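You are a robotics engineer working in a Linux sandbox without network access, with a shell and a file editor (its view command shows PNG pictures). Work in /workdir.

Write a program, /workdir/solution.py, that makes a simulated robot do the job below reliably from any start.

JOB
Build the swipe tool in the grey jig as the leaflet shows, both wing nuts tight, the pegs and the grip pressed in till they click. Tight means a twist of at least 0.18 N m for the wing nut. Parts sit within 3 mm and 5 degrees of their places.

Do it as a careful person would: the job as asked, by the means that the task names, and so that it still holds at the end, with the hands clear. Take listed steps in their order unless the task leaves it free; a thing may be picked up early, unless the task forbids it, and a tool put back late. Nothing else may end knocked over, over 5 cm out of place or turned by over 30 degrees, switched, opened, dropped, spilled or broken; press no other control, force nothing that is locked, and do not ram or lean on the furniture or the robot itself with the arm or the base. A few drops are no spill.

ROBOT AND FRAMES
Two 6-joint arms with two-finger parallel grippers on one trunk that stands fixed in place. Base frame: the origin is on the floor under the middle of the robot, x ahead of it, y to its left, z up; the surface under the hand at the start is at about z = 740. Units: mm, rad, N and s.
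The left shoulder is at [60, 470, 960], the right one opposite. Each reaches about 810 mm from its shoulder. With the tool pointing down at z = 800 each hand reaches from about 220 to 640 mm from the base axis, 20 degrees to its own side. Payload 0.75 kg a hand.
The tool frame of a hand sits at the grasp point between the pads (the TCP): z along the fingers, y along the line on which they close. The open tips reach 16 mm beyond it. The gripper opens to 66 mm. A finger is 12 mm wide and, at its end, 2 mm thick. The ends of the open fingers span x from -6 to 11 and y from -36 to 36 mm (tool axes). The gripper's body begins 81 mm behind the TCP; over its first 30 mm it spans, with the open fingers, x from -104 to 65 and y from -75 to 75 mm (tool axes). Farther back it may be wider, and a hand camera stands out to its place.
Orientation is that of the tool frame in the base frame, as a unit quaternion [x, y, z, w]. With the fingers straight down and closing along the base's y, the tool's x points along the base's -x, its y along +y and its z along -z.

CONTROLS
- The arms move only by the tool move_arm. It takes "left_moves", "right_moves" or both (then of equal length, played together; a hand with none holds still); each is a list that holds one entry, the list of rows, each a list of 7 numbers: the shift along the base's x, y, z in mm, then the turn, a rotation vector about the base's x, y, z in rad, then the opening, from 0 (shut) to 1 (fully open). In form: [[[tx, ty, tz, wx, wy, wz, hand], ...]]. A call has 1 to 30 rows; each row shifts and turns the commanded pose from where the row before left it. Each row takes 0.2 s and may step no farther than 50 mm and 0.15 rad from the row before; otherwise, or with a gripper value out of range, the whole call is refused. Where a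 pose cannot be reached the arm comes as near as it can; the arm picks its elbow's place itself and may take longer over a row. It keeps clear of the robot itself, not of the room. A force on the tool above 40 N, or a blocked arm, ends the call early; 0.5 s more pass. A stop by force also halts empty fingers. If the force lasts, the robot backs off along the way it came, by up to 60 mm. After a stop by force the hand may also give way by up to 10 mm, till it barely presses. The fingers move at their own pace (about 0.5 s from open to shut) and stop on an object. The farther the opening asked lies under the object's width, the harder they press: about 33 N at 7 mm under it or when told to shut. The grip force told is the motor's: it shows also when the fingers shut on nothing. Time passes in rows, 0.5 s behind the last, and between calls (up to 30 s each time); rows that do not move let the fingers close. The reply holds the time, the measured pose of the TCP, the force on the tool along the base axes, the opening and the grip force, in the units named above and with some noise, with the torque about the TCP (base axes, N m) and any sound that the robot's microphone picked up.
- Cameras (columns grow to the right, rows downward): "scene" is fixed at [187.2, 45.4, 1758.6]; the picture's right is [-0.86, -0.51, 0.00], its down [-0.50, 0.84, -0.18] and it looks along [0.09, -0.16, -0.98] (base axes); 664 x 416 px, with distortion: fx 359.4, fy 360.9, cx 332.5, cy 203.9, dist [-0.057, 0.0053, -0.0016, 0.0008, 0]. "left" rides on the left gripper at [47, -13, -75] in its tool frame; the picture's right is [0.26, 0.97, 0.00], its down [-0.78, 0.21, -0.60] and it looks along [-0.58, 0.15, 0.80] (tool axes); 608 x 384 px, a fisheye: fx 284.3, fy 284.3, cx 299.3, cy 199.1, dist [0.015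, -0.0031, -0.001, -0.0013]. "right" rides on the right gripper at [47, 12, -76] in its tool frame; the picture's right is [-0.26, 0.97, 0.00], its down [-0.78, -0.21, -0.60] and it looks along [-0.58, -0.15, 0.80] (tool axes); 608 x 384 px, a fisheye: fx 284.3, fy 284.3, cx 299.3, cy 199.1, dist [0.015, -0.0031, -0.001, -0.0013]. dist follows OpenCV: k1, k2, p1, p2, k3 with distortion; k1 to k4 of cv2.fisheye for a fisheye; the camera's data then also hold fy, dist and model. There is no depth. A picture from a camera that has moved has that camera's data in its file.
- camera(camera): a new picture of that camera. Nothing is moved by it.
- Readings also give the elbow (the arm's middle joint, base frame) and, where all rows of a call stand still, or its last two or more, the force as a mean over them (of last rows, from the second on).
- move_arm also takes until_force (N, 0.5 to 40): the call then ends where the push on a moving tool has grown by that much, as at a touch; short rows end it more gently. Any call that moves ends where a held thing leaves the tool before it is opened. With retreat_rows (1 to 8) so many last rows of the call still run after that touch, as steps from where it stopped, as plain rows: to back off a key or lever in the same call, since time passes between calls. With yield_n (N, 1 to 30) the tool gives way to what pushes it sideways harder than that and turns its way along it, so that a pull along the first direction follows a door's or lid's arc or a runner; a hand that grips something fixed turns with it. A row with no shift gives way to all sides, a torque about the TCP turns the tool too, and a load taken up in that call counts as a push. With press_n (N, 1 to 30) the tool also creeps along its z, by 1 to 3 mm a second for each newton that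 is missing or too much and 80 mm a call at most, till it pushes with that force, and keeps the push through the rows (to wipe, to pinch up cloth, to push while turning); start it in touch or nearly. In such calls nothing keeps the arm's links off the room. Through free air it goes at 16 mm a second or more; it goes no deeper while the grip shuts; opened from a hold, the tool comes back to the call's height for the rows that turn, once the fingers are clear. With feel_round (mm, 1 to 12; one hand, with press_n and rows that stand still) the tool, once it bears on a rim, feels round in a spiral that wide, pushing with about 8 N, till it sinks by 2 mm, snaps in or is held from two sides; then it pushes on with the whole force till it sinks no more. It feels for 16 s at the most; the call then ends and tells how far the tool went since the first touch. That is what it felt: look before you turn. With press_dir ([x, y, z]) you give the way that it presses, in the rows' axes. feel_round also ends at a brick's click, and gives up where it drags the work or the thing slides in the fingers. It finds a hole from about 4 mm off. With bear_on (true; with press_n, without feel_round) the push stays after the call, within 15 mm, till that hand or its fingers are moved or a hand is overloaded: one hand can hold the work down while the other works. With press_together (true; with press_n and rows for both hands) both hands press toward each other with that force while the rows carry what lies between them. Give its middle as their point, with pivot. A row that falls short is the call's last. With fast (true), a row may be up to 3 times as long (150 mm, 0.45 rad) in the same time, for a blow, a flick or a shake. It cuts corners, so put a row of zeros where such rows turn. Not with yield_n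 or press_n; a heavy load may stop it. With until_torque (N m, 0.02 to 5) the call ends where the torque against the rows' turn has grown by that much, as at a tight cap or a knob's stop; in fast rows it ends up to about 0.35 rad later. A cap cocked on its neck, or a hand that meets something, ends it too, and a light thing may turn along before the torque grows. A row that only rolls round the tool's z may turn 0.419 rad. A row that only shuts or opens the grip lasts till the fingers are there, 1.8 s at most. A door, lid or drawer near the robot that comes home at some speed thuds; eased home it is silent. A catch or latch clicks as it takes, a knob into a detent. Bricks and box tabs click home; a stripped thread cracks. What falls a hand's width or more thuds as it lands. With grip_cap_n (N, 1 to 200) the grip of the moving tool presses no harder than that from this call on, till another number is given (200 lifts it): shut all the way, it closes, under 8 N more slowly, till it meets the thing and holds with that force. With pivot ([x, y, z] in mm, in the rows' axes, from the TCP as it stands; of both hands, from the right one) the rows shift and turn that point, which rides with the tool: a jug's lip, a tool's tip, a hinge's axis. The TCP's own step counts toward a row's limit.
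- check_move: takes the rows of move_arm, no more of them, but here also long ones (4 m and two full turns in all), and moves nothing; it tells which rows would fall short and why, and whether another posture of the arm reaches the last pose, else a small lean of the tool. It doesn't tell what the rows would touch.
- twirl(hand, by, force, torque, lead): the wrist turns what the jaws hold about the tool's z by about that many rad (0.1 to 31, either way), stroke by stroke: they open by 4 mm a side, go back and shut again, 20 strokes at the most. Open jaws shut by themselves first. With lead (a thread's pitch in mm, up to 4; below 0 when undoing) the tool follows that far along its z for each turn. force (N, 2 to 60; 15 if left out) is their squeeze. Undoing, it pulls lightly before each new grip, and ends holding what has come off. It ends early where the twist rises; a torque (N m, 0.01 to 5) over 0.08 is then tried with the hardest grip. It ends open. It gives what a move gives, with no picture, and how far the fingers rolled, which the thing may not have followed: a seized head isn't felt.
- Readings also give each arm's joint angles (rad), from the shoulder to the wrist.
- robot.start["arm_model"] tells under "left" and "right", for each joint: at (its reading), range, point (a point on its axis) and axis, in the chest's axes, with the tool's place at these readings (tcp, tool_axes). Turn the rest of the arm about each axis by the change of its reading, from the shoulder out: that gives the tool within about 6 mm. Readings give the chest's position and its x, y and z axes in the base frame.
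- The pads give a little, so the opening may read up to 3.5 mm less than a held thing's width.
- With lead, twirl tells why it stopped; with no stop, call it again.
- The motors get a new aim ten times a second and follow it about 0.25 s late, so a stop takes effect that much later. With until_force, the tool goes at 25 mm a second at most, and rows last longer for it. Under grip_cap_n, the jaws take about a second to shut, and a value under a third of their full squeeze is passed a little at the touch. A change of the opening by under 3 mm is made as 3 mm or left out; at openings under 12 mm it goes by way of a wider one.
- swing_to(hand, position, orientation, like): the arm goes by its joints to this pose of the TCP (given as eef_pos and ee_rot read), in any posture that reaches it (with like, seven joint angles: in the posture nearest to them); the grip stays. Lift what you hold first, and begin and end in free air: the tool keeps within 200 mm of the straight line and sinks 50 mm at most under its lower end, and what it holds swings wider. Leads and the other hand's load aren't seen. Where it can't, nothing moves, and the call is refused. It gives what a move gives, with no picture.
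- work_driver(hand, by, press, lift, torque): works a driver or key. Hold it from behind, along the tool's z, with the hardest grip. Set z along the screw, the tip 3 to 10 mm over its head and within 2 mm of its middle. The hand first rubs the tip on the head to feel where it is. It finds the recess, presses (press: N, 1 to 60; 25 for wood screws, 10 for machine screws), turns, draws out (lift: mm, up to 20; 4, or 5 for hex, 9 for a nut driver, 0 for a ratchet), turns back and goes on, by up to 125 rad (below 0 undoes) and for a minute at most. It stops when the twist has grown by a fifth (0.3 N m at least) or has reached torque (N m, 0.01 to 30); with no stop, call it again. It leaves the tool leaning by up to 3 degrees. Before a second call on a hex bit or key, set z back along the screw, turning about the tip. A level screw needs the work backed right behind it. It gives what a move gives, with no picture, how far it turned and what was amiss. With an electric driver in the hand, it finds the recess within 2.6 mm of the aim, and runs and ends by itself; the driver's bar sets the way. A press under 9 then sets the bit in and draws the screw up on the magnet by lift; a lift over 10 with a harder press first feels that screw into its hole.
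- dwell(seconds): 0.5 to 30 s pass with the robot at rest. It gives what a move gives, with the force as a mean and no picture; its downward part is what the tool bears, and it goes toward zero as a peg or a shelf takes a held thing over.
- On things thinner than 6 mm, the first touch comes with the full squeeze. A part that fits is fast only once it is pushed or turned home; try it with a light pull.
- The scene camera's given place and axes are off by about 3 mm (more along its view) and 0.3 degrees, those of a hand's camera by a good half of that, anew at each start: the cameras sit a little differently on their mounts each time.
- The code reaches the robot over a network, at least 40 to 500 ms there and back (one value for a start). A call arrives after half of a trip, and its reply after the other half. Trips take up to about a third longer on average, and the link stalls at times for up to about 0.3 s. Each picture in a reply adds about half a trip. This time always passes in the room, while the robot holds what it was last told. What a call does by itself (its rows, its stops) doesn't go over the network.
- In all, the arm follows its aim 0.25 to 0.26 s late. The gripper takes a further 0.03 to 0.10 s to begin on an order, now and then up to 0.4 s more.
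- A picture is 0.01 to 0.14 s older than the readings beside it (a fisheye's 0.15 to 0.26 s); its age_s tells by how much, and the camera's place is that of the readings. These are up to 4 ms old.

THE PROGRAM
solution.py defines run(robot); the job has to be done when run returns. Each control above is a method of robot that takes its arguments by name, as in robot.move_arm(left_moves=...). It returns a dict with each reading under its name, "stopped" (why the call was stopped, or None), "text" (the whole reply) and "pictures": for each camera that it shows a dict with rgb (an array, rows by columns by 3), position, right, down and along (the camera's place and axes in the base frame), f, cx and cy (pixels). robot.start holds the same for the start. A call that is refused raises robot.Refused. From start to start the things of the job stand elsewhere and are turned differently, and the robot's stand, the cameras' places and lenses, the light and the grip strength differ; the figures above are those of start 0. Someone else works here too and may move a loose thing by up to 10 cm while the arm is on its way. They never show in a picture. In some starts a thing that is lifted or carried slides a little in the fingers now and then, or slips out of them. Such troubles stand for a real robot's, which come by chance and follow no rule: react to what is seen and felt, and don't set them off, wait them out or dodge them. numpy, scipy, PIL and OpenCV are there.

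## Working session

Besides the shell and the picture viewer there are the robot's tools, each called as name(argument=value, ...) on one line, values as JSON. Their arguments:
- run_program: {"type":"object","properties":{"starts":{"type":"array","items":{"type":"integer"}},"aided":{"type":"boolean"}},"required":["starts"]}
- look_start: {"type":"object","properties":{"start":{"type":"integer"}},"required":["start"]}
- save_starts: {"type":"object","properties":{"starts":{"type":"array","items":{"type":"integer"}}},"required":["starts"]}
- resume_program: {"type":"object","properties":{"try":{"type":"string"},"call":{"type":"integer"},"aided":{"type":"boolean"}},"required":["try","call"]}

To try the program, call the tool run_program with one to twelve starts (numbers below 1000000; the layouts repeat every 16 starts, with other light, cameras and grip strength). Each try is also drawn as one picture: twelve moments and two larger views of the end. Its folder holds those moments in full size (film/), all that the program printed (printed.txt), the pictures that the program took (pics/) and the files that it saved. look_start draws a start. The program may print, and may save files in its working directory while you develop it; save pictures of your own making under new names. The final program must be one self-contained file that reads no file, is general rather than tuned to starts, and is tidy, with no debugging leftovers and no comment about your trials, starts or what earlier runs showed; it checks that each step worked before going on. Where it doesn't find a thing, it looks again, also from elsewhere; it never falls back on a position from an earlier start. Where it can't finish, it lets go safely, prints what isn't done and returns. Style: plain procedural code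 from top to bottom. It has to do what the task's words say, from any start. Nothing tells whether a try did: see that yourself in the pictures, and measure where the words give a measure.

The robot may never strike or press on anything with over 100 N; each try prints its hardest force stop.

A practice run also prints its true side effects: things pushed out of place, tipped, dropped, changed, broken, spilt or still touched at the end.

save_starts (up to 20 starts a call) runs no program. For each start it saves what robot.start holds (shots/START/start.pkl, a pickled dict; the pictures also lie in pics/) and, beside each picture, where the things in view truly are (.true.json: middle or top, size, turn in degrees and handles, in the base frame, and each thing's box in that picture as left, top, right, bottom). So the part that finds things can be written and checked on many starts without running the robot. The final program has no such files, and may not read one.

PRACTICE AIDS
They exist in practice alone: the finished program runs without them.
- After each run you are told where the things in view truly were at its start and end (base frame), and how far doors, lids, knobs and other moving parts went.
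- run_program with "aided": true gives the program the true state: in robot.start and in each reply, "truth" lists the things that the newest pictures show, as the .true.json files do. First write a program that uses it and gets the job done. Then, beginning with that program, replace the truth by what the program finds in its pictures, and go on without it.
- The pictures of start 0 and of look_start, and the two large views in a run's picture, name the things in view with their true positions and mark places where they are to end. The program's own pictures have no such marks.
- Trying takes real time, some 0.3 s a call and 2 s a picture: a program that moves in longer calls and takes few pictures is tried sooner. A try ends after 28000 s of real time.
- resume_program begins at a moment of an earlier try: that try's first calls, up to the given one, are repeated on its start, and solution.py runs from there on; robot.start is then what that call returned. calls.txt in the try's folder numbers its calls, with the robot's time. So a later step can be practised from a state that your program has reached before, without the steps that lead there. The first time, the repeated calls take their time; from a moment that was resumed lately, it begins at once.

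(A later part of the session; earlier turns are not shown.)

```bash
cd /workdir/dev; cat src/65_plan.py src/70_carry.py src/75_insert.py src/80_nut.py src/90_main.py
```

```text
# ---------------------------------------------------------------- planning a part's way to its seat

def hold_costs(arm, part, places, grasps, room, graze=0.0):
    """Cost of holding the part at each place by each grasp, with the fingers opened by so much room."""
    tools = places[:, None] @ grasps.poses
    openings = np.tile(np.minimum(grasps.widths + room, FULL_OPEN), len(places))
    comfort = ease(arm, tools.reshape(-1, 4, 4), openings, obstacles(part)).reshape(tools.shape[:2])
    cost = 3 / (1 + comfort.clip(0)) - 2 * comfort.clip(None, 0) + 3 * abs(tools[..., 2, 1])
    cost += 4 * (1 + tools[..., 2, 2]) ** 2
    for T in world.misses:
        cost += 4 * np.exp(-(((tools - T) * (2, 2, 2, 0.07)) ** 2).sum((2, 3)))
    return np.where(comfort > -graze, cost, np.inf)


def either_hand(part, *question):
    return np.array([hold_costs(arm, part, *question) for arm in world.arms])


def best_few(grasps, costs, count):
    """The grasps of least cost for either hand, and those costs."""
    few = costs.min((0, 1)).argsort()[:np.clip((costs.min((0, 1)) < 100).sum(), 1, count)]
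    return Record(poses=grasps.poses[few], widths=grasps.widths[few]), costs[..., few]


def grounded(kind, T):
    """An attitude as a pose that has the kind's middle over the origin, and its lowest point at zero."""
    return shift(*-apply(T, kind.middle)[:2], -apply(T, kind.points)[:, 2].min()) @ T


def staging_spots(part, attitude):
    """Free spots to lay the part down between two grasps: on the jig, or on the table round it."""
    spots = [(x, y, PLATE_TOP) for x in (-70, -100) for y in (-62, 62)] + [(x, y, JIG_FOOT) for x in (-120, -40) for y in (-170, 170)]
    if np.ptp(part.kind.points[:, 1]) > 100:
        spots.append((-90, 0, 0))
    spots = jig_pose() @ np.array([shift(*spot) @ spin(Z, yaw) for spot in spots for yaw in range(0, 360, 15)])
    places = spots @ grounded(part.kind, attitude)
    points = part.kind.shape.edges[::4, :3] @ places[:, :3, :3].swapaxes(1, 2) + places[:, None, :3, 3]
    room = distance(points + 6 * Z, obstacles(part)).min(1)
    return spots[room >= min(5, room.max())]


def staging_places(part, attitude):
    return staging_spots(part, attitude) @ grounded(part.kind, attitude)


def loose_grasps(part):
    """Grasps from any side and at any depth, which leave it to the part to settle between the pads."""
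    points, middle, axes = apply(part.pose, part.kind.points), apply(part.pose, part.kind.middle), part.pose[:3, :3].T
    low, top, rows = points[:, 2].min(), points[:, 2].max(), []
    for skew in range(0, 360, 10):
        heading = bearing(axes[abs(axes[:, 2]).argmin()]) + skew
        along, across = turn(Z, heading).T[:2]
        width, length = 2 * abs((points - middle) @ across).max(), np.ptp(points @ along)
        rows += [(inv(part.pose) @ reaching(middle + side * along, heading, lean, middle[2] - level), width,
                  2 + abs(wrap(skew, 90)) / 15 + abs(lean) / 30 + abs(side) / 5 + max(level + 6 - (low + top) / 2, 0) / 2
                  + 100 * (width > 60))
                 for lean in range(-40, 51, 10) for side in length * np.array([0, -0.2, 0.2, -0.4, 0.4])
                 for level in np.arange(low + 0.8, max(top - 7, low + 1), 3.5) if width < 60 or skew == 0]
    return make_grasps(rows)


def slants(places):
    """Cost of each place's slant, against the most upright one."""
    slant = np.linalg.norm(places[:, 2, :2], axis=1, keepdims=True)
    return 40 * (slant - slant.min())


def best_place(arm, places):
    """The place that suits the way in which the arm's part now sits in the fingers."""
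    grasp = make_grasps([(inv(arm.held.in_hand), arm.width, 0)])
    costs = hold_costs(arm, arm.held, places, grasp, 6, 2) + slants(places)
    if costs.min() == np.inf:
        raise Failed(f"the {arm.held.kind.name} sits badly in the fingers")
    return places[costs.argmin()]


def cheapest(costs, places, grasps, **marks):
    """The move of least cost from a table by arm, place and grasp."""
    a, place, g = np.unravel_index(costs.argmin(), costs.shape)
    return Record(cost=costs.min(), arm=world.arms[a], place=places[place], grasp=grasps.poses[g], width=grasps.widths[g], **marks)


def plan(part, goals):
    """Next move: straight to a goal if one grasp serves for it, else to a place from where one does."""
    kind = part.kind
    start = either_hand(part, part.pose[None], kind.grasps, 10, 1) + kind.grasps.costs
    finish = either_hand(part, goals, kind.grasps, 6) + slants(goals)
    moves = [cheapest(start + finish, goals, kind.grasps, final=True, loose=False)]
    if moves[0].cost > 5:
        loose = loose_grasps(part)
        takes = [(*best_few(kind.grasps, start, 300), False),
                 (*best_few(loose, either_hand(part, part.pose[None], loose, 6, 4) + loose.costs, 80), True)]
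        last, finish = best_few(kind.grasps, finish.min(1, keepdims=True) + kind.grasps.costs, 30)
        for attitude, tips, toll in ((kind.rests[0], kind.tips, 2.5), (part.pose, [0], 7)):
            spots = staging_spots(part, attitude)
            onward = (either_hand(part, spots @ grounded(kind, attitude), last, 10, 1) + finish).min((0, 2)).clip(0, 15)
            for tip in tips:
                places = spots @ grounded(kind, spin(Y, tip) @ attitude)
                moves += [cheapest(start + either_hand(part, places, grasps, 10, 2) + onward[:, None] + abs(tip) / 25 + toll,
                                   places, grasps, final=False, loose=is_loose) for grasps, start, is_loose in takes]
    move = min(moves, key=lambda move: move.cost)
    if move.cost > 100:
        raise Failed(f"no hand can take the {kind.name} where it lies")
    return move
# ---------------------------------------------------------------- picking up and putting down

HOVER = 16.0


def doubt(T, across, up, tilt, yaw):
    """Own-frame covariance of a pose from its spreads in the base frame (mm, degrees)."""
    back = np.kron(np.eye(2), T[:3, :3].T)
    return back @ np.diag(np.r_[across, across, up, np.radians([tilt, tilt, yaw])] ** 2) @ back.T


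def way_out(T):
    """Upwards within the plane of the pads."""
    return unit(Z - T[2, 1] * T[:3, 1])


def back_out(arm, height=35):
    T = tool(arm)
    drive(arm, line(arm, T, shift(*way_out(T) * height) @ T, 12), learn=False)


def see_in_hand(arm):
    """Fits the held part in the hand's own picture: as it was grasped, unless it has clearly slid."""
    part, view = arm.held, look(arm)
    guess, back = view.tool @ part.grasped, np.kron(np.eye(2), part.grasped[:3, :3].T)
    spread = np.diag([0.7, 0.5, 0.7, 0.015, 0.04, 0.015])
    found = judge([view], part.shape, fit([view], part.shape, guess, back @ spread ** 2 @ back.T))
    slid = search([view], part.shape, guess[None], abs(back) @ (3, 0.4, 3, 0.015, 0.12, 0.015), 3000)
    report_hand(part, view, found, slid)  # DBG
    if slid.merit > 1.25 * found.merit + 0.3:
        found, part.grasped = slid, inv(view.tool) @ slid.pose
    part.in_hand = inv(view.tool) @ found.pose


def grasp(part, move):
    """Closes the fingers on the part, after a last look at it from just above."""
    arm, up = move.arm, way_out(part.pose @ move.grasp)
    world.misses.append(part.pose @ move.grasp)
    set_fingers(arm, move.width + (7 if move.loose else 11))
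    travel(arm, shift(*up * (HOVER + 14)) @ part.pose @ move.grasp)
    land(arm, shift(*up * HOVER) @ part.pose @ move.grasp, tolerance=2, tries=2)
    view = look(arm)
    found = judge([view], part.shape, fit([view], part.shape, part.pose, doubt(part.pose, 0.8, 0.5, 1, 1.5)))
    report_hover(part, view, found)  # DBG
    if found.match < 0.04:
        raise Failed(f"the {part.kind.name} is not where it was")
    part.pose = found.pose
    T = part.pose @ move.grasp
    land(arm, shift(*up * HOVER) @ T, tolerance=0.8, tries=4)
    afloat = np.clip(distance(apply(part.pose, part.kind.points), obstacles(part)).min(), 0, 2)
    sink(arm, (tool(arm) - T)[:3, 3] @ up + (0.5 if part.kind.long else 1.5 + afloat - move.loose / 2), 8, up)
    print('   at grasp', gap(tool(arm), T) * [1, 1, 1, 57, 57, 57])  # DBG
    width = set_fingers(arm, 0, part.kind.force, rows=7)
    print('   width', width, 'of', round(move.width, 1))  # DBG
    if width < 1 or not move.loose and not -4.5 < width - move.width < 2:
        raise Failed(f"the fingers have not got the {part.kind.name} properly")
    world.misses.pop()
    part.grasped, part.holder, arm.held = inv(tool(arm)) @ part.pose, arm, part
    part.grasped[1, 3] = inv(move.grasp)[1, 3]
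    part.in_hand = part.grasped


def take(part, goals):
    """Picks the part up for its next move towards the goals."""
    move = plan(part, goals)
    if move.arm is not part.seen_by and locate(part, move.arm):
        move = plan(part, goals)
    report_plan(part, move)  # DBG
    grasp(part, move)
    back_out(move.arm)
    if not move.loose:
        see_in_hand(move.arm)
    return move


def let_go(arm):
    part = arm.held
    if part:
        part.pose, part.holder, arm.held = plain(part.kind, where(part)), None, None
    set_fingers(arm, arm.width + 11)
    back_out(arm)


def put_down(arm, place):
    part = arm.held
    T = place @ inv(part.in_hand)
    travel(arm, raised(T, 30))
    land(arm, raised(T, 10), tolerance=1.5, tries=3)
    sink(arm, (where(part) - place)[2, 3])
    print('   put', gap(where(part), place) * [1, 1, 1, 57, 57, 57])  # DBG
    let_go(arm)


def recover():
    """After a mishap: lays down what is still held, and gets the hands open and up."""
    for arm in world.arms:
        part = arm.held
        send(arm, [arm.command] * 4)
        if part and arm.width > 1 and not any(seat.kind is part.kind and engaged(part, seat) for seat in SEATS):
            try:
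                back_out(arm)
                put_down(arm, best_place(arm, staging_places(part, where(part))))
            except Failed:
                let_go(arm)
        elif not arm.parked:
            let_go(arm)
# ---------------------------------------------------------------- getting a part into its seat

NUDGES = ((0, 0), (0.9, 0), (-0.9, 0), (0, 0.8), (0, -0.8), (1.8, 0), (-1.8, 0))


def push(arm, seat):
    """Presses the held part straight down, ever harder, unless it stands on a rim; then takes the load off."""
    part, base, fix, heard = arm.held, arm.command, np.zeros(3), ""
    start, pads = where(part)[:3, 3], apply(tool(arm), PAD)
    give = jacobian(arm, pads)[2] / JOINT_STIFFNESS
    for force in range(4, 41, 4):
        heard += send(arm, [nominal_pose(arm, nominal_angles(arm, shift(*fix) @ base) - force * give)] * 2)
        moved, load = where(part)[:3, 3] - start, np.linalg.norm(world.reply[arm.name + "_wrist_force"])
        fix = np.r_[fix[:2] - 0.5 * moved[:2], moved[2]]
        report_push(arm, seat, force, heard)  # DBG
        if force >= 16 and height(part, seat) > seat.entry - 1 or force >= 28 and "snap" in heard or load > 33:
            break
    central = np.linalg.norm((pads - start)[:2]) < 8
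    part.fast = central and height(part, seat) < 1.5
    send(arm, [shift(*fix) @ base] * 2)


def line_up(arm, seat, nudge):
    """Brings the held part to just above its seat; the nudge counts along and across the camera's view."""
    def over(room):
        return paddle_pose() @ raised(goal, seat.entry + room - seat.release) @ inv(part.in_hand)

    part, goal = arm.held, inv(paddle_pose()) @ best_place(arm, paddle_pose() @ seat.goals)
    travel(arm, over(20))
    see_in_hand(arm)
    tip = apply(part.in_hand, (0, 0, -seat.entry * seat.snaps))
    land(arm, over(6), tip, 1, tries=3)
    see_in_hand(arm)
    sight = bearing((where(part) - tool(arm) @ lens_in_hand(arm))[:3, 3])
    error = land(arm, shift(*turn(Z, sight) @ (*nudge, 0)) @ over(2), tip, 0.4)
    report_over(arm, seat, nudge, error)  # DBG


def insert(arm, seat):
    """Lowers the held part onto its studs or presses it into its holes, and lets go."""
    part = arm.held
    for nudge in NUDGES:
        line_up(arm, seat, nudge)
        sink(arm, 4)
        if seat.snaps:
            push(arm, seat)
        else:
            sink(arm, 4)
        see_in_hand(arm)
        report_over(arm, seat, 'down', 0)  # DBG
        if height(part, seat) < seat.entry - 3:
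            if not seat.snaps:
                sink(arm, max(height(part, seat) - seat.release, 0) + 1)
            report_over(arm, seat, 'release', 0)  # DBG
            return let_go(arm)
        back_out(arm, 20)
    raise Failed(f"the {seat.name} does not go in")
# ---------------------------------------------------------------- tightening a wing nut

HEADINGS = np.arange(0, -360, -5)
WING_LEAD, SNUG, TIGHT = 62.0, 0.2, 0.42


def boss_grasp(heading, lean, roll):
    """The fingers close on the nut's boss, so that their sides drive the wings."""
    return spin(Z, heading) @ shift(0, 0, 7) @ spin(X, roll) @ grasp_at((0, 0, 5), 0, lean, 7.5)


def orbits(part, seat):
    """For each arm and slant of the hand: how far it can circle the nut from each heading, and where wide fingers fit."""
    found, things = [], obstacles(part)
    for lean in range(-40, 41, 10):
        for roll in range(-24, 25, 8):
            grasps = spins(5)[-np.arange(72)] @ boss_grasp(0, lean, roll)
            tools = paddle_pose() @ seat.place @ grasps
            for arm in world.arms:
                narrow, wide = [ease(arm, tools, opening + 0.3 * abs(roll), things) > 1 for opening in (27, 43)]
                angles = angles_for(arm, tools)
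                onward = narrow & np.roll(narrow, -1) & (abs(angles - np.roll(angles, -1, 0)).max(1) < 0.3)
                spans = 5 * np.array([np.r_[np.roll(onward, -k), False].argmin() for k in range(72)])
                found.append(Record(arm=arm, grasps=grasps, spans=spans, wide=wide, roll=abs(roll), lean=abs(lean)))
    return found


def plan_stroke(part, options, snug):
    """The stroke that turns the nut farthest; once it is snug, the one with the surest hold."""
    best = Record(worth=-np.inf)
    leads = (HEADINGS - bearing((inv(paddle_pose()) @ part.pose)[:, 0])) % 180
    for option in options:
        progress = option.spans + WING_LEAD - leads
        worth = np.minimum(progress, 40 if snug else 360) - (4 if snug else 1) * np.clip(45 + 15 * snug - leads, 0, None)
        worth -= 2 * option.roll + 0.5 * option.lean + 30 * (option.arm is not part.seen_by) + 0.2 * snug * leads
        worth[(leads < 14) | (leads > 108) | (leads < 65) & ~option.wide | (option.spans < 15) | (progress < 15)] = -np.inf
        k = worth.argmax()
        if worth[k] > best.worth:
            best = Record(worth=worth[k], arm=option.arm, grasp=option.grasps[k], span=option.spans[k], lead=leads[k],
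                          opening=(43 if leads[k] < 65 else 27) + 0.3 * option.roll, roll=option.roll)
    if best.worth == -np.inf:
        raise Failed("no hand can turn the wing nut any farther")
    return best


def twist(arm):
    """Torque against a clockwise turn: the mean of two readings that the joints' friction spoils differently."""
    torque, axis = np.array(world.reply[arm.name + "_torque"]), tool(arm)[:3, 2]
    return (torque[2] - 0.1 + torque @ axis / axis[2]) / 2


def on_stud(seat, height, yaw=0):
    return paddle_pose() @ shift(*seat.place[:2, 3], height) @ spin(Z, yaw)


def turn_nut(part, seat, stroke, snug):
    """One stroke, cut short when the nut is tight; returns the torque and how far the nut should have turned."""
    arm, axis = stroke.arm, on_stud(seat, height(part, seat))
    T = axis @ stroke.grasp
    up = way_out(T)
    set_fingers(arm, stroke.opening)
    travel(arm, shift(*up * 28) @ T)
    land(arm, shift(*up * 15) @ T, tolerance=1.0, tries=4)
    sink(arm, (tool(arm) - T)[:3, 3] @ up, 8, up)
    width = set_fingers(arm, 0, rows=5)
    if width < 7:
        raise Failed("the fingers have missed the wing nut")
    turned, torque = 0, 0
    log = []  # DBG
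    while turned < stroke.span and torque < TIGHT:
        step = min(8 if snug or torque > SNUG else 20, stroke.span - turned)
        turns = np.linspace(turned, turned + step, 2 + step // 7)[1:]
        drive(arm, angles_for(arm, np.array([axis @ shift(0, 0, -2 - a / 360) @ spin(Z, -a) @ stroke.grasp for a in turns])), learn=False)
        turned, torque = turned + step, twist(arm)
        log.append((turned, round(torque, 2), arm.width, (tool(arm) - axis @ spin(Z, -turned) @ stroke.grasp)[:3, 3].round(1)))  # DBG
    report_stroke(stroke, width, log)  # DBG
    set_fingers(arm, max(arm.width + 11, 27 + 0.3 * stroke.roll))
    back_out(arm, 24)
    part.seen_by = arm
    return torque, turned + WING_LEAD - stroke.lead


def see_nut(part, seat, turned):
    """Finds how the nut stands after a turn by about so much; returns how far it has truly turned."""
    view, before = look(part.seen_by), bearing((inv(paddle_pose()) @ part.pose)[:, 0])
    guesses = on_stud(seat, height(part, seat) - turned / 360) @ spins(15)[:12]
    found = search([view], NUT, guesses, np.array([0.5, 0.5, 0.5, 0.005, 0.005, 0.12]), 1500)
    yaw = bearing((inv(paddle_pose()) @ found.pose)[:, 0])
    report_nut(part, view, found, turned, before)  # DBG
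    if found.match < 0.07:
        raise Failed("the wing nut is not to be seen on its stud")
    turned += wrap(before - yaw - turned, 180)
    part.pose = on_stud(seat, max(height(part, seat) - turned / 360, seat.place[2, 3]), yaw)
    return turned


def tighten(part, seat):
    """Turns the nut stroke by stroke, until it has twice held against the torque."""
    options, torque = orbits(part, seat), 0
    for _ in range(60):
        was_tight, snug = torque >= TIGHT, torque > SNUG
        torque, turned = turn_nut(part, seat, plan_stroke(part, options, snug), snug)
        turned = see_nut(part, seat, turned)
        if was_tight and torque >= TIGHT and abs(turned) < 25:
            part.fast = True
            return
    raise Failed("the wing nut does not get tight")
# ---------------------------------------------------------------- the job

def clear_the_way():
    """Moves one small part from where the sheet would shut it in; tells whether none is left there."""
    for part in world.parts:
        if not part.kind.long and distance(apply(part.pose, part.kind.points), [(SHEET, paddle_pose())]).min() < 35:
            part = confirm(part)
            move = take(part, staging_places(part, part.kind.rests[0]))
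            put_down(move.arm, move.place)
            return False
    return True


def fill(seat):
    """Looks how far a seat's part has got and takes it one step farther; tells whether it is home."""
    loose = [part for part in world.parts if part.kind is seat.kind and not part.seat]
    target = apply(paddle_pose(), seat.place[:3, 3])
    part = confirm(min(loose, key=lambda part: np.linalg.norm(middle(part) - target))) if loose else hunt(seat.kind)
    report_state(part, seat)  # DBG
    home = part.fast and height(part, seat) < seat.place[2, 3] + 1.8
    if not engaged(part, seat):
        part.fast = False
        move = take(part, paddle_pose() @ seat.goals)
        if move.final:
            insert(move.arm, seat)
        else:
            put_down(move.arm, move.place)
    elif seat.snaps and not home:
        move = plan(part, part.pose[None])
        grasp(part, move)
        push(move.arm, seat)
        let_go(move.arm)
    elif seat.kind is NUT_KIND and not home:
        tighten(part, seat)
    else:
        yaw = bearing((inv(paddle_pose()) @ part.pose)[:, 0]) if seat.kind is NUT_KIND else 0
        part.seat, part.pose = seat, paddle_pose() @ seat.place @ spin(Z, yaw)
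    return part.seat is seat


def persist(step, *arguments):
    """Repeats a step until it tells that it is done, tidying up after each mishap."""
    world.misses, mishaps, untidy = [], 0, False
    for _ in range(24):
        try:
            if untidy:
                recover()
            untidy = False
            if step(*arguments):
                return
        except Failed as trouble:
            mishaps, untidy = mishaps + 1, True
            if mishaps > 9:
                raise
            print(f"Trying again: {trouble}.")
    raise Failed("a part keeps coming to lie wrongly")


def run(robot):
    vars(world).update(robot=robot, jig_found=False, parts=[], furniture=[], views=[], misses=[])
    start_calibration()
    world.arms = [make_arm(name, index, robot.start) for index, name in enumerate(("left", "right"))]
    try:
        for arm in world.arms:
            calibrate_arm(arm)
        pin_jig()
        take_stock()
        persist(clear_the_way)
        for seat in SEATS:
            persist(fill, seat)
        print("The swipe tool is built.")
    except (Failed, robot.Refused) as trouble:
        undone = [seat.name for seat in SEATS if not any(part.seat is seat for part in world.parts)]
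        print(f"Given up: {trouble}. Not done: {', '.join(undone)}.")
    try:
        recover()
        for arm in world.arms:
            park(arm)
    except (Failed, robot.Refused) as trouble:
        print(f"The hands may not be clear: {trouble}.")
```

```bash
cd /workdir/dev; cat build.py dbg.py exp/common.py exp/full.py lib.py; ls exp; ls /workdir; free -m; nproc
```

```text
import sys,glob,os,re
def resume():
    if len(sys.argv)<4: return 'RESUME = None'
    import zlib,base64
    folder=sorted(glob.glob('/workdir/runs/'+sys.argv[2]+'*'),key=len)[0]
    call=int(re.findall(r'== checkpoint %s call (\d+)'%sys.argv[3],open(folder+'/debug.txt').read())[-1])
    print('resume',os.path.basename(folder),'call',call)
    return 'RESUME = %r, %d'%(base64.b64encode(zlib.compress(open(folder+'/cp_%s.pkl'%sys.argv[3],'rb').read())).decode(),call)
def source(exp=None,final=False,upto='99'):
    d=os.path.dirname(os.path.abspath(__file__))
    parts=[open(f).read().strip('\n') for f in sorted(glob.glob(d+'/src/*.py')) if os.path.basename(f)[:2]<=upto]
    if not final: parts.insert(2,open(d+'/dbg.py').read())
    if exp: parts.append(resume());parts.append(open(d+'/exp/common.py').read());parts.append(open(d+'/exp/'+exp+'.py').read())
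    s='\n\n\n'.join(parts)+'\n'
    if final: s=''.join(l for l in s.splitlines(True) if '# DBG' not in l)
    return s
if __name__=='__main__':
    a=sys.argv[1] if len(sys.argv)>1 else None
    s=source(None,True) if a=='final' else source(a)
    compile(s,'solution.py','exec');open('/workdir/solution.py','w').write(s);print(len(s.splitlines()),'lines')
import pickle, time, json, base64, zlib
np.set_printoptions(precision=2, suppress=True, linewidth=200)
TRACE, VIEWS = [], []
say = print
vars(world).update(jig_found=False, parts=[], furniture=[], views=[], misses=[])
def debug_to_file():
    global print
    f = open('debug.txt', 'w')
    print = lambda *a: say(*a, file=f, flush=True)
def trace(arm, rows, reply):
    TRACE.append(dict(arm=arm.name, rows=rows, command=arm.command.copy(), aim=arm.aim.copy(), way=arm.way.copy(), droop=arm.droop.copy(), play=arm.play.copy(),
                      reading=arm.reading.copy(), tool=tool(arm), reply={k: v for k, v in reply.items() if k != 'pictures'}))
def keep(view):
    d = {k: v for k, v in vars(view).items() if k not in ('arm', 'rgb', 'covers', 'fields')}
    d.update(name=view.arm.name, jpg=cv2.imencode('.png', view.rgb.astype(np.uint8))[1], paddle=paddle_pose(), call=len(TRACE), tag=getattr(world, 'tag', ''))
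    view.index = len(VIEWS)
    VIEWS.append(d)
def dump():
    st = dict(state=world.state, covariance=world.covariance, arms=[{k: v for k, v in vars(a).items() if k != 'held'} for a in world.arms], things=getattr(world, 'things', None), jig=jig_pose())
    pickle.dump(dict(trace=TRACE, views=VIEWS, **st), open('log.pkl', 'wb'))
def load_view(d):
    v = Record(**d); v.rgb = cv2.imdecode(d['jpg'], 1).astype(np.float32); v.covers = []; v.fields = {}
    if hasattr(v, 'focal'): v.lens = np.r_[v.focal, v.centre, v.lens[:4][::-1]].tolist()
    return v
def canvas(view, s=2):
    return cv2.resize(view.rgb[..., ::-1].clip(0, 255).astype(np.uint8), None, fx=s, fy=s, interpolation=cv2.INTER_CUBIC)
def dots(im, uv, s=2, col=(0, 255, 0), r=10):
    for p in (uv + .5) * s - .5:
        if np.abs(p).max() < 9000: cv2.circle(im, (int(round(p[0] * 16)), int(round(p[1] * 16))), r, col, -1, cv2.LINE_AA, 4)
    return im
def overlay(view, items, s=2, im=None):
    im = canvas(view, s) if im is None else im
    for k, (shape, T) in enumerate(items):
        dots(im, edge_geometry(view, T, visible_edges(view, shape, T))[0], s, [(0, 255, 0), (255, 0, 255), (255, 255, 0), (0, 0, 255)][k % 4])
    return im
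def crop(im, view, point, s, half):
    c = ((pixels(view, np.array(point, float)) + .5) * s).astype(int)
    return cv2.getRectSubPix(im, (2 * half, 2 * half), (float(c[0]) - .5, float(c[1]) - .5))
def tile(ims, cols):
    ims = list(ims)
    while len(ims) % cols: ims.append(ims[0] * 0)
    return np.vstack([np.hstack(ims[k:k + cols]) for k in range(0, len(ims), cols)])
SHAPES = lambda: {'swipe sheet': SHEET, 'rubber strip': RUBBER, 'clamp bar': BAR, 'wing nut': NUT, 'guide peg': PEG, 'teal grip': GRIP}
def truth_map(things, J):
    c = ([t['centre'] for t in things if t['name'] == 'swipe paddle'] + [J[:3, 3] - (67.5, 0, 0)])[0]
    return J @ shift(-(round((c[0] + 67.5 - 445.5) / 50) * 50 + 445.5), -(round((c[1] - 25) / 50) * 50 + 25), -761)
def truth_pose(t, M):
    T, n, tilt = M @ pose(turn(Z, t['yaw']), t['centre']), t['name'], t.get('tilt', 0)
    if n == 'swipe sheet': return T @ spin(Z, 90) @ shift(-16, 0, -1)
    if n == 'rubber strip': return T @ spin(Z, 90) @ shift(0, 0, -1.5)
    if n == 'clamp bar': return T @ spin(Z, 90) @ shift(0, 0, -3)
    if n == 'wing nut': return T @ spin(X, tilt) @ spin(Z, 90) @ shift(0, 0, -9)
    if n == 'guide peg': return T @ spin(Y, tilt) @ shift(0, 0, -8)
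    if n == 'teal grip': return T @ spin(Z, 90) @ shift(0, 0, -3)
    return T
TRUE_NAME = {'sheet': 'swipe sheet', 'rubber strip': 'rubber strip', 'clamp bar': 'clamp bar', 'wing nut': 'wing nut', 'peg': 'guide peg', 'grip': 'teal grip'}
DEG = np.array([1, 1, 1, 57.3, 57.3, 57.3])
def vec(v, n=1): return '[' + ' '.join(f'{x:.{n}f}' for x in v) + ']'
def true_of(part, T=None):
    things = [t for t in getattr(world.robot, 'truth', []) if t['name'] == TRUE_NAME[part.kind.name]]
    if not things: return ''
    if getattr(world, 'things', None) is None: world.things = list(world.robot.seen.values())
    m = apply(where(part) if T is None else T, part.kind.middle); M = truth_map(world.things, jig_pose())
    t = min(things, key=lambda t: np.linalg.norm(apply(M, t['centre']) - m))
    return f"true{vec(apply(M, t['centre']) - m, 0)} tilt {t.get('tilt')}"
def stamp(): return f"#{world.robot.calls} v{len(VIEWS) - 1}"
def mark(part, view, T): VIEWS[view.index].setdefault('fits', []).append((TRUE_NAME[part.kind.name], T))
def spot(part): return vec(apply(inv(paddle_pose()), middle(part)), 0)
def report_locate(part, best, views):
    for v in views: mark(part, v, best.pose)
    print(stamp(), 'locate', part.kind.name, part.seen_by.name[0], spot(part), 'n', len(views), f'match {best.match:.2f} merit {best.merit:.1f} moved', vec(apply(best.pose, part.kind.middle) - middle(part), 0), f'tilt {angle(plain(part.kind, best.pose)[:3, 2], Z):.0f}', true_of(part, best.pose))
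def report_state(part, seat):
    world.tag = seat.name
    print(stamp(), '==', seat.name, spot(part), 'engaged' if engaged(part, seat) else 'loose', f'h {height(part, seat):.1f}' if engaged(part, seat) else '', 'fast' * part.fast)
def report_plan(part, m):
    lean = lambda T: round(angle((T @ m.grasp)[:3, 2], -Z))
    print(stamp(), 'plan', m.arm.name[0], f'cost {m.cost:.1f}', 'loose' * m.loose, f'lean {lean(part.pose)}>{lean(m.place)}', 'at', vec(apply(m.grasp, PAD), 0), 'final' if m.final else 'stage ' + vec(apply(inv(paddle_pose()) @ m.place, part.kind.middle), 0))
def report_hover(part, view, f):
    mark(part, view, f.pose)
    print(stamp(), f'  hover share {f.share:.2f} match {f.match:.2f}', vec(gap(f.pose, part.pose) * DEG), true_of(part, f.pose))
def report_hand(part, view, f, slid):
    took = slid.merit > 1.25 * f.merit + 0.3; mark(part, view, f.pose); mark(part, view, slid.pose)
    own = lambda T: vec(gap(inv(view.tool) @ T, part.grasped) * DEG)
    print(stamp(), f'  hand {f.share:.2f} {f.match:.2f} {f.merit:.1f}', own(f.pose), f'SLID {slid.merit:.1f} {own(slid.pose)}' if took else f'({slid.merit:.1f})', 'cal' * bool(view.calibrated), true_of(part, (slid if took else f).pose))
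def report_over(arm, seat, nudge, error):
    part = arm.held; r = inv(paddle_pose()) @ where(part)
    print(stamp(), f'  over {nudge} err {error:.1f}', vec(r[:3, 3] - (*seat.place[:2, 3], 0)), f'tilt {angle(r[:3, 2], Z):.1f} yaw {wrap(bearing(r[:, 0]), 180):.1f} F', vec(world.reply[arm.name + '_wrist_force'], 0), true_of(part))
def report_push(arm, seat, force, heard):
    r = inv(paddle_pose()) @ where(arm.held)
    print(f'     push {force}', vec(r[:3, 3] - seat.place[:3, 3]), vec(world.reply[arm.name + '_wrist_force'], 0), 'snap' * heard.count('snap'))
def report_stroke(s, width, log):
    offs = np.array([l[3] for l in log])
    print(stamp(), f'  stroke {s.arm.name[0]} lean {angle(s.grasp[:3, 2], -Z):.0f} roll {s.roll} lead {s.lead:.0f} span {log[-1][0]}/{s.span} w {width}>{log[-1][2]} off {abs(offs[:, :2]).max():.1f} z {offs[:, 2].min():.1f}..{offs[:, 2].max():.1f} tq', ' '.join(f'{100 * l[1]:.0f}' for l in log))
def report_nut(part, view, f, turned, before):
    mark(part, view, f.pose); r = inv(paddle_pose()) @ f.pose
    print(f'      nut match {f.match:.2f} z {r[2, 3]:.1f} turned {turned:.0f}{wrap(before - bearing(r[:, 0]) - turned, 180):+.0f}', 'cal' * bool(view.calibrated), true_of(part, f.pose))
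class Counted:
    def __init__(self, robot, calls=0): self.r, self.calls, self.Refused, self.start = robot, calls, robot.Refused, robot.start; self.seen = {(t['name'], tuple(t.get('centre', ()))): t for t in robot.start.get('truth', [])}
    def __getattr__(self, name):
        def call(**k):
            self.calls += 1
            reply = getattr(self.r, name)(**k)
            for t in reply.get('truth', []): self.seen[t['name'], tuple(t.get('centre', ()))] = t
            if 'truth' in reply: self.truth = reply['truth']
            return reply
        return call
def checkpoint(name):
    robot = world.robot; d = {k: v for k, v in vars(world).items() if k not in ('robot', 'reply', 'views', 'layers')}
    class P(pickle.Pickler):
        def persistent_id(self, o):
            if o is Record: return 'Record'
            if any(o is s for s in SEATS): return 'SEATS[%d]' % SEATS.index(o)
            if isinstance(o, Record) and (hasattr(o, 'solids') or hasattr(o, 'twins')):
                for k, v in globals().items():
                    if v is o and k.isupper(): return k
    with open(f'cp_{name}.pkl', 'wb') as f: P(f).dump(d)
    print(f'== checkpoint {name} call {robot.calls} t={world.reply["time_s"]} cpu={time.process_time():.0f}')
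def restore(blob):
    import io
    class U(pickle.Unpickler):
        def persistent_load(self, k): return eval(k)
    vars(world).update(U(io.BytesIO(blob)).load())
def begin(robot):
    world.robot, world.jig_found, world.parts, world.furniture = Counted(robot), False, [], []; world.views = []
    debug_to_file()
    if RESUME:
        restore(zlib.decompress(base64.b64decode(RESUME[0]))); world.robot.calls = RESUME[1]; world.reply = robot.start
        return world.arms
    start_calibration()
    world.arms = [make_arm(n, i, robot.start) for i, n in enumerate(('left', 'right'))]
    return world.arms
def guarded(f):
    import traceback
    def run(robot):
        try: f(robot)
        except Exception: say(traceback.format_exc())
        finally: dump()
    return run
KINDS={'swipe sheet': SHEET_KIND, 'rubber strip': RUBBER_KIND, 'clamp bar': BAR_KIND, 'wing nut': NUT_KIND, 'guide peg': PEG_KIND, 'teal grip': GRIP_KIND}
@guarded
def run(robot):
    begin(robot)
    try:
        if not RESUME:
            world.tag = 'cal'
            for arm in world.arms: calibrate_arm(arm)
            pin_jig(); world.tag = 'survey'; take_stock(); checkpoint('stock')
        if not any(p.seat for p in world.parts): persist(clear_the_way)
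        for k, seat in enumerate(SEATS):
            if not any(p.seat is seat for p in world.parts):
                persist(fill, seat); checkpoint(f's{k}')
        say('built', world.reply['time_s'], 'calls', world.robot.calls, 'views', len(VIEWS), 'cpu', round(time.process_time()))
    except (Failed, robot.Refused) as trouble:
        say('GIVEN UP', world.tag, trouble)
    recover()
    for arm in world.arms: park(arm)
import sys,os;sys.path.insert(0,'/workdir/dev')
import build
_s=build.source(); open('/tmp/sol_dev.py','w').write(_s)
exec(compile(_s,'/tmp/sol_dev.py','exec'))
common.py
e10.py
e11.py
e12.py
e13.py
e14.py
e15.py
e16.py
e17.py
e18.py
e19.py
e20.py
e21.py
e22.py
e23.py
e5.py
e7.py
e8.py
e9.py
full.py
probe.py
dev
pics
runs
shots
solution.py
start0
               total        used        free      shared  buff/cache   available
Mem:            3984         315        3719          13         147        3668
Swap:              0           0           0
2
```

```bash
cd /workdir/dev; cat exp/probe.py; cat tr.py show.py; ls ../runs; grep -n "over\|==" ../runs/029_start41/debug.txt | head -70
```

```text
@guarded
def run(robot):
    begin(robot)
    out=[]
    dice=np.random.default_rng(1)
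    def ask(arm, q):
        here=nominal_pose(arm, arm.reading); rows=[]
        for s in np.arange(1,21)/20:
            T=nominal_pose(arm, arm.reading+(q-arm.reading)*s); rows.append([*map(float,gap(T,here)),1.0]); here=T
        r=robot.check_move(**{arm.name+'_moves':[rows]})
        out.append((arm.name,arm.reading.copy(),q,{k:v for k,v in r.items() if k not in('pictures','truth')}))
        return r
    arm=world.arms[1]
    for q in ([1.08,0.54,2.28,-1.85,0.55,-0.54],[0.43,0.42,2.56,2.35,0.29,0.25]):
        r=ask(arm,np.array(q)); say(r.keys()); say(r['text'])
    t0=time.time()
    while len(out)<500:
        arm=world.arms[len(out)%2]
        T=pose(facing(dice.uniform(0,360),dice.uniform(-55,55),dice.uniform(-25,25)),(dice.uniform(230,480),arm.side*dice.uniform(-100,480),dice.uniform(748,830)))
        q=nominal_angles(arm,T)
        if slack(arm,q)>-0.1: ask(arm,q)
    pickle.dump(out,open('probe.pkl','wb'))
import sys,glob
exec(open('/workdir/dev/lib.py').read())
L=pickle.load(open(sorted(glob.glob('/workdir/runs/'+sys.argv[1]+'*'),key=len)[0]+'/log.pkl','rb'))
tr=L['trace']
for rng in sys.argv[2:]:
    v,a,b=map(int,rng.split(':')); c=L['views'][v]['call']; P=L['views'][v]['paddle']
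    for k in range(c+a,c+b):
        t=tr[k]; r=t['reply']; n=t['arm']
        print(k,len(t['rows']),'pad',vec(apply(inv(P)@t['tool'],PAD)),'q',vec(t['reading'],1),'aim-',vec(1e3*(t['aim']-t['reading']),0),'dr',vec(1e3*t['droop'][:3],0),'pl',vec(1e3*(t['play']*t['way'])[:3],0),'F',vec(r[n+'_wrist_force'],0),r[n+'_width'],(r['stopped'] or '')[:9])
    print()
import sys,glob
exec(open('/workdir/dev/lib.py').read())
L=pickle.load(open(sorted(glob.glob('/workdir/runs/'+sys.argv[1]+'*'),key=len)[0]+'/log.pkl','rb'))
V=L['views']
if len(sys.argv)==2:
    print(' '.join(f"{k}:{v['name'][0]}/{v['tag']}" for k,v in enumerate(V)));sys.exit()
ks=eval('np.r_['+sys.argv[2]+']'); s=float(sys.argv[3]) if len(sys.argv)>3 else 1; half=int(sys.argv[4]) if len(sys.argv)>4 else 0
world.parts=[];ims=[]
for k in ks:
    v=load_view(V[k]); v.covers=finger_covers(v); fits=V[k].get('fits',[])
    im=overlay(v,[(SHAPES()[n],T) for n,T in fits],s)
    if half:
        p=apply(v.paddle,eval(sys.argv[5])) if len(sys.argv)>5 else apply(fits[0][1],(0,0,6)) if fits else apply(v.paddle,(0,0,15))
        im=crop(im,v,p,s,half)
    cv2.putText(im,f"{k} {v.name[0]} {v.tag}",(4,16),0,.55,(0,255,255),1,cv2.LINE_AA); ims.append(im)
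cv2.imwrite('/tmp/m.png',tile(ims,max(1,min(len(ims),1850//ims[0].shape[1]))))
002_start0
003_start0
004_start15
004_start3
005_start0
006_start0
007_start0
008_start0
008_start3
009_start0
010_start0
010_start3
011_start0
012_start0
012_start3
013_start0
014_start0
015_start0
016_start0
017_start0
018_start0
019_start0
020_start0
021_start0
022_start0
023_start0
024_start15
024_start3
025_start15
025_start3
026_start16
026_start17
026_start18
026_start20
026_start21
026_start22
026_start23
026_start24
026_start25
026_start26
026_start27
026_start28
027_start0
027_start3
028_start3
029_start32
029_start33
029_start34
029_start35
029_start36
029_start37
029_start40
029_start41
029_start42
029_start44
9:== checkpoint stock call 136 t=391.1 cpu=244
11:#143 v67 == sheet [-107 276 0] loose  
13:#147 v68   hover share 0.95 match 0.31 [-0.3 0.2 0.1 -0.8 -0.4 -0.1] true[-0 -0 0] tilt 0
19:#168 v71   over (0, 0) err 0.9 [-0.2 0.4 29.2] tilt 0.2 yaw 0.0 F [3 -2 4] true[-0 -0 -0] tilt 0
21:#171 v72   over down err 0.0 [-1.1 1.3 15.9] tilt 0.3 yaw 0.2 F [-14 12 4] true[-0 -0 0] tilt 0
22:#172 v72   over release err 0.0 [-0.1 1.3 9.6] tilt 0.3 yaw 0.1 F [-3 2 4] true[-0 -0 0] tilt 0
24:#182 v75 == sheet [16 1 1] engaged h 4.5 
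25:== checkpoint s0 call 182 t=515.3 cpu=250
27:#190 v78 == rubber strip [-104 216 0] loose  
29:#194 v79   hover share 0.89 match 0.40 [0.2 0.2 0.7 -0.1 -0.5 -0.0] true[-1 -0 -1] tilt 0
35:#214 v82   over (0, 0) err 1.0 [-0.8 -0.0 24.8] tilt 0.2 yaw -0.1 F [6 -4 2] true[-0 1 -0] tilt 1
37:#217 v83   over down err 0.0 [-0.3 0.1 20.2] tilt 0.4 yaw 0.0 F [1 -1 3] true[-1 -1 -1] tilt 1
38:#218 v83   over release err 0.0 [-0.2 0.1 9.1] tilt 0.4 yaw -0.1 F [-8 8 6] true[-1 1 -1] tilt 1
40:#228 v86 == rubber strip [-0 0 4] engaged h 2.5 
41:== checkpoint s1 call 228 t=624.1 cpu=255
43:#236 v89 == clamp bar [-101 163 2] loose  
45:#240 v90   hover share 0.66 match 0.30 [-0.3 0.7 0.1 0.9 0.3 0.1] true[-1 -1 0] tilt 0
51:#259 v93   over (0, 0) err 1.0 [0.8 -0.1 28.3] tilt 0.1 yaw -0.0 F [1 -2 4] true[0 1 -1] tilt 1
53:#262 v94   over down err 0.0 [0.2 -0.1 20.3] tilt 0.9 yaw -0.4 F [2 -2 4] true[-0 1 -1] tilt 1
54:#263 v94   over release err 0.0 [-1.1 -0.0 10.2] tilt 1.1 yaw -0.4 F [-6 6 4] true[0 1 -1] tilt 2
56:#272 v97 == clamp bar [-1 0 8] engaged h 4.7 
57:== checkpoint s2 call 272 t=728.4 cpu=261
59:#278 v100 == first wing nut [-20 -133 -15] loose  
61:#283 v101   hover share 0.84 match 0.31 [0.0 -0.0 -0.2 -0.1 0.1 -0.4] true[-0 0 0] tilt 118
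67:#301 v105 == first wing nut [-70 -63 -3] loose  
70:#315 v109   hover share 0.73 match 0.26 [0.2 -0.0 -0.0 -0.5 -0.1 0.2] true[-0 1 0] tilt 118
76:#337 v113 == first wing nut [-100 68 -0] loose  
79:#350 v117   hover share 0.80 match 0.24 [-0.1 -0.0 0.1 0.1 -0.1 -0.4] true[-0 -0 0] tilt 0
85:#371 v120   over (0, 0) err 1.3 [1.3 0.2 26.0] tilt 0.1 yaw 80.3 F [2 2 4] true[-0 0 -1] tilt 2
87:#374 v121   over down err 0.0 [1.8 1.8 24.5] tilt 4.0 yaw 80.1 F [-0 0 9] true[-1 0 -0] tilt 8
90:#388 v123   over (0.9, 0) err 1.5 [-2.3 0.1 25.0] tilt 0.4 yaw 80.2 F [-5 -5 3] true[-1 -0 -1] tilt 4
92:#391 v124   over down err 0.0 [-0.2 2.3 26.9] tilt 2.0 yaw 80.0 F [0 -0 8] true[-0 -1 -4] tilt 9
95:#405 v126   over (-0.9, 0) err 1.0 [1.5 -0.6 28.0] tilt 0.2 yaw 79.9 F [-4 -3 5] true[-1 0 -4] tilt 5
97:#408 v127   over down err 0.0 [1.2 2.1 23.1] tilt 3.0 yaw 80.1 F [-8 -6 9] true[-1 0 2] tilt 19
100:#419 v129   over (0, 0.8) err 0.4 [0.7 -0.9 26.8] tilt 0.1 yaw 80.0 F [2 2 3] true[0 1 2] tilt 23
102:#422 v130   over down err 0.0 [0.7 0.5 23.4] tilt 0.7 yaw 78.9 F [-5 -3 8] true[0 0 2] tilt 24
105:#435 v132   over (0, -0.8) err 0.2 [-0.4 0.8 27.0] tilt 0.1 yaw 80.0 F [2 2 4] true[0 0 2] tilt 24
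107:#438 v133   over down err 0.0 [-0.3 1.9 22.5] tilt 0.2 yaw 80.3 F [-2 -2 7] true[-0 1 2] tilt 25
110:#449 v135   over (1.8, 0) err 0.4 [-1.4 -0.6 27.2] tilt 0.1 yaw 80.0 F [2 2 3] true[-0 1 2] tilt 25
112:#452 v136   over down err 0.0 [-1.0 0.7 22.8] tilt 0.3 yaw 79.9 F [1 -0 7] true[-1 0 2] tilt 25
115:#463 v138   over (-1.8, 0) err 0.5 [1.9 1.2 25.8] tilt 0.2 yaw 80.0 F [2 2 4] true[-0 1 2] tilt 25
117:#466 v139   over down err 0.0 [1.9 3.0 21.0] tilt 0.3 yaw 79.1 F [-1 -1 6] true[-0 0 4] tilt 31
118:#467 v139   over release err 0.0 [2.1 4.6 19.5] tilt 0.4 yaw 79.1 F [2 0 8] true[-1 0 6] tilt 36
128:#600 v199 == first wing nut [-100 -342 -15] loose  
130:#604 v200   hover share 0.75 match 0.23 [-0.2 -0.4 -0.0 -0.0 -0.2 -1.6] true[1 1 1] tilt 90
135:#622 v203 == first wing nut [-103 -341 -11] loose  
137:#627 v204   hover share 0.39 match 0.13 [-0.3 0.3 0.0 -0.1 0.3 -0.1] true[9 1 -4] tilt 118
142:#645 v207 == first wing nut [-95 -340 -15] loose  
144:#649 v208   hover share 0.87 match 0.30 [0.1 -0.1 -0.3 -0.1 0.5 -0.1] true[-0 1 1] tilt 118
149:#669 v211 == first wing nut [-77 -63 -0] loose  
151:#674 v212   hover share 0.74 match 0.26 [0.2 -0.0 -0.2 0.1 0.1 -0.6] true[-0 0 0] tilt 0
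157:#693 v215   over (0, 0) err 1.1 [-0.6 -0.9 25.3] tilt 0.1 yaw 40.3 F [3 2 3] true[-0 0 1] tilt 0
159:#696 v216   over down err 0.0 [-0.1 -0.1 18.3] tilt 1.0 yaw 40.3 F [2 2 4] true[-0 0 -0] tilt 1
160:#697 v216   over release err 0.0 [-0.4 -0.3 16.7] tilt 1.0 yaw 40.3 F [2 1 6] true[-0 1 0] tilt 0
162:#706 v219 == first wing nut [-0 -36 26] engaged h 17.0 
171:#773 v225 == first wing nut [-2 -38 28] loose  
173:#778 v226   hover share 0.89 match 0.30 [0.3 0.0 0.0 -0.3 0.1 0.2] true[-1 -0 1] tilt 7
179:#790 v229   over (0, 0) err 0.4 [-0.1 -0.2 27.6] tilt 0.1 yaw 79.9 F [3 2 2] true[-0 -1 0] tilt 3
181:#793 v230   over down err 0.0 [-0.3 -0.3 19.3] tilt 0.4 yaw 80.0 F [1 0 4] true[-0 -0 1] tilt 1
182:#794 v230   over release err 0.0 [-0.4 -0.4 17.4] tilt 0.6 yaw 80.0 F [2 1 3] true[0 -0 1] tilt 1
184:#803 v233 == first wing nut [-1 -37 25] engaged h 15.6 
197:#912 v241 == first wing nut [12 -32 24] loose  
200:#927 v245   hover share 0.25 match 0.00 [0.3 0.6 -0.0 -0.0 0.1 -0.5] true[2 10 -0] tilt 7
203:#938 v248 == first wing nut [14 -36 26] loose  
205:#942 v249   hover share 0.90 match 0.26 [-0.1 0.3 -0.2 0.1 -0.3 -0.5] true[0 -0 1] tilt 7
211:#954 v252   over (0, 0) err 0.4 [-0.2 -0.0 25.8] tilt 0.2 yaw -89.6 F [-4 -2 2] true[-0 0 0] tilt 0
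213:#957 v253   over down err 0.0 [-1.9 0.6 17.3] tilt 0.6 yaw -89.7 F [-3 -2 2] true[-1 -0 -0] tilt 1
214:#958 v253   over release err 0.0 [-1.4 1.2 17.1] tilt 0.5 yaw -89.6 F [1 0 3] true[-0 0 -0] tilt 0
216:#967 v256 == first wing nut [-2 -35 23] engaged h 13.7 
225:#1033 v262 == first wing nut [7 -36 25] loose  
```

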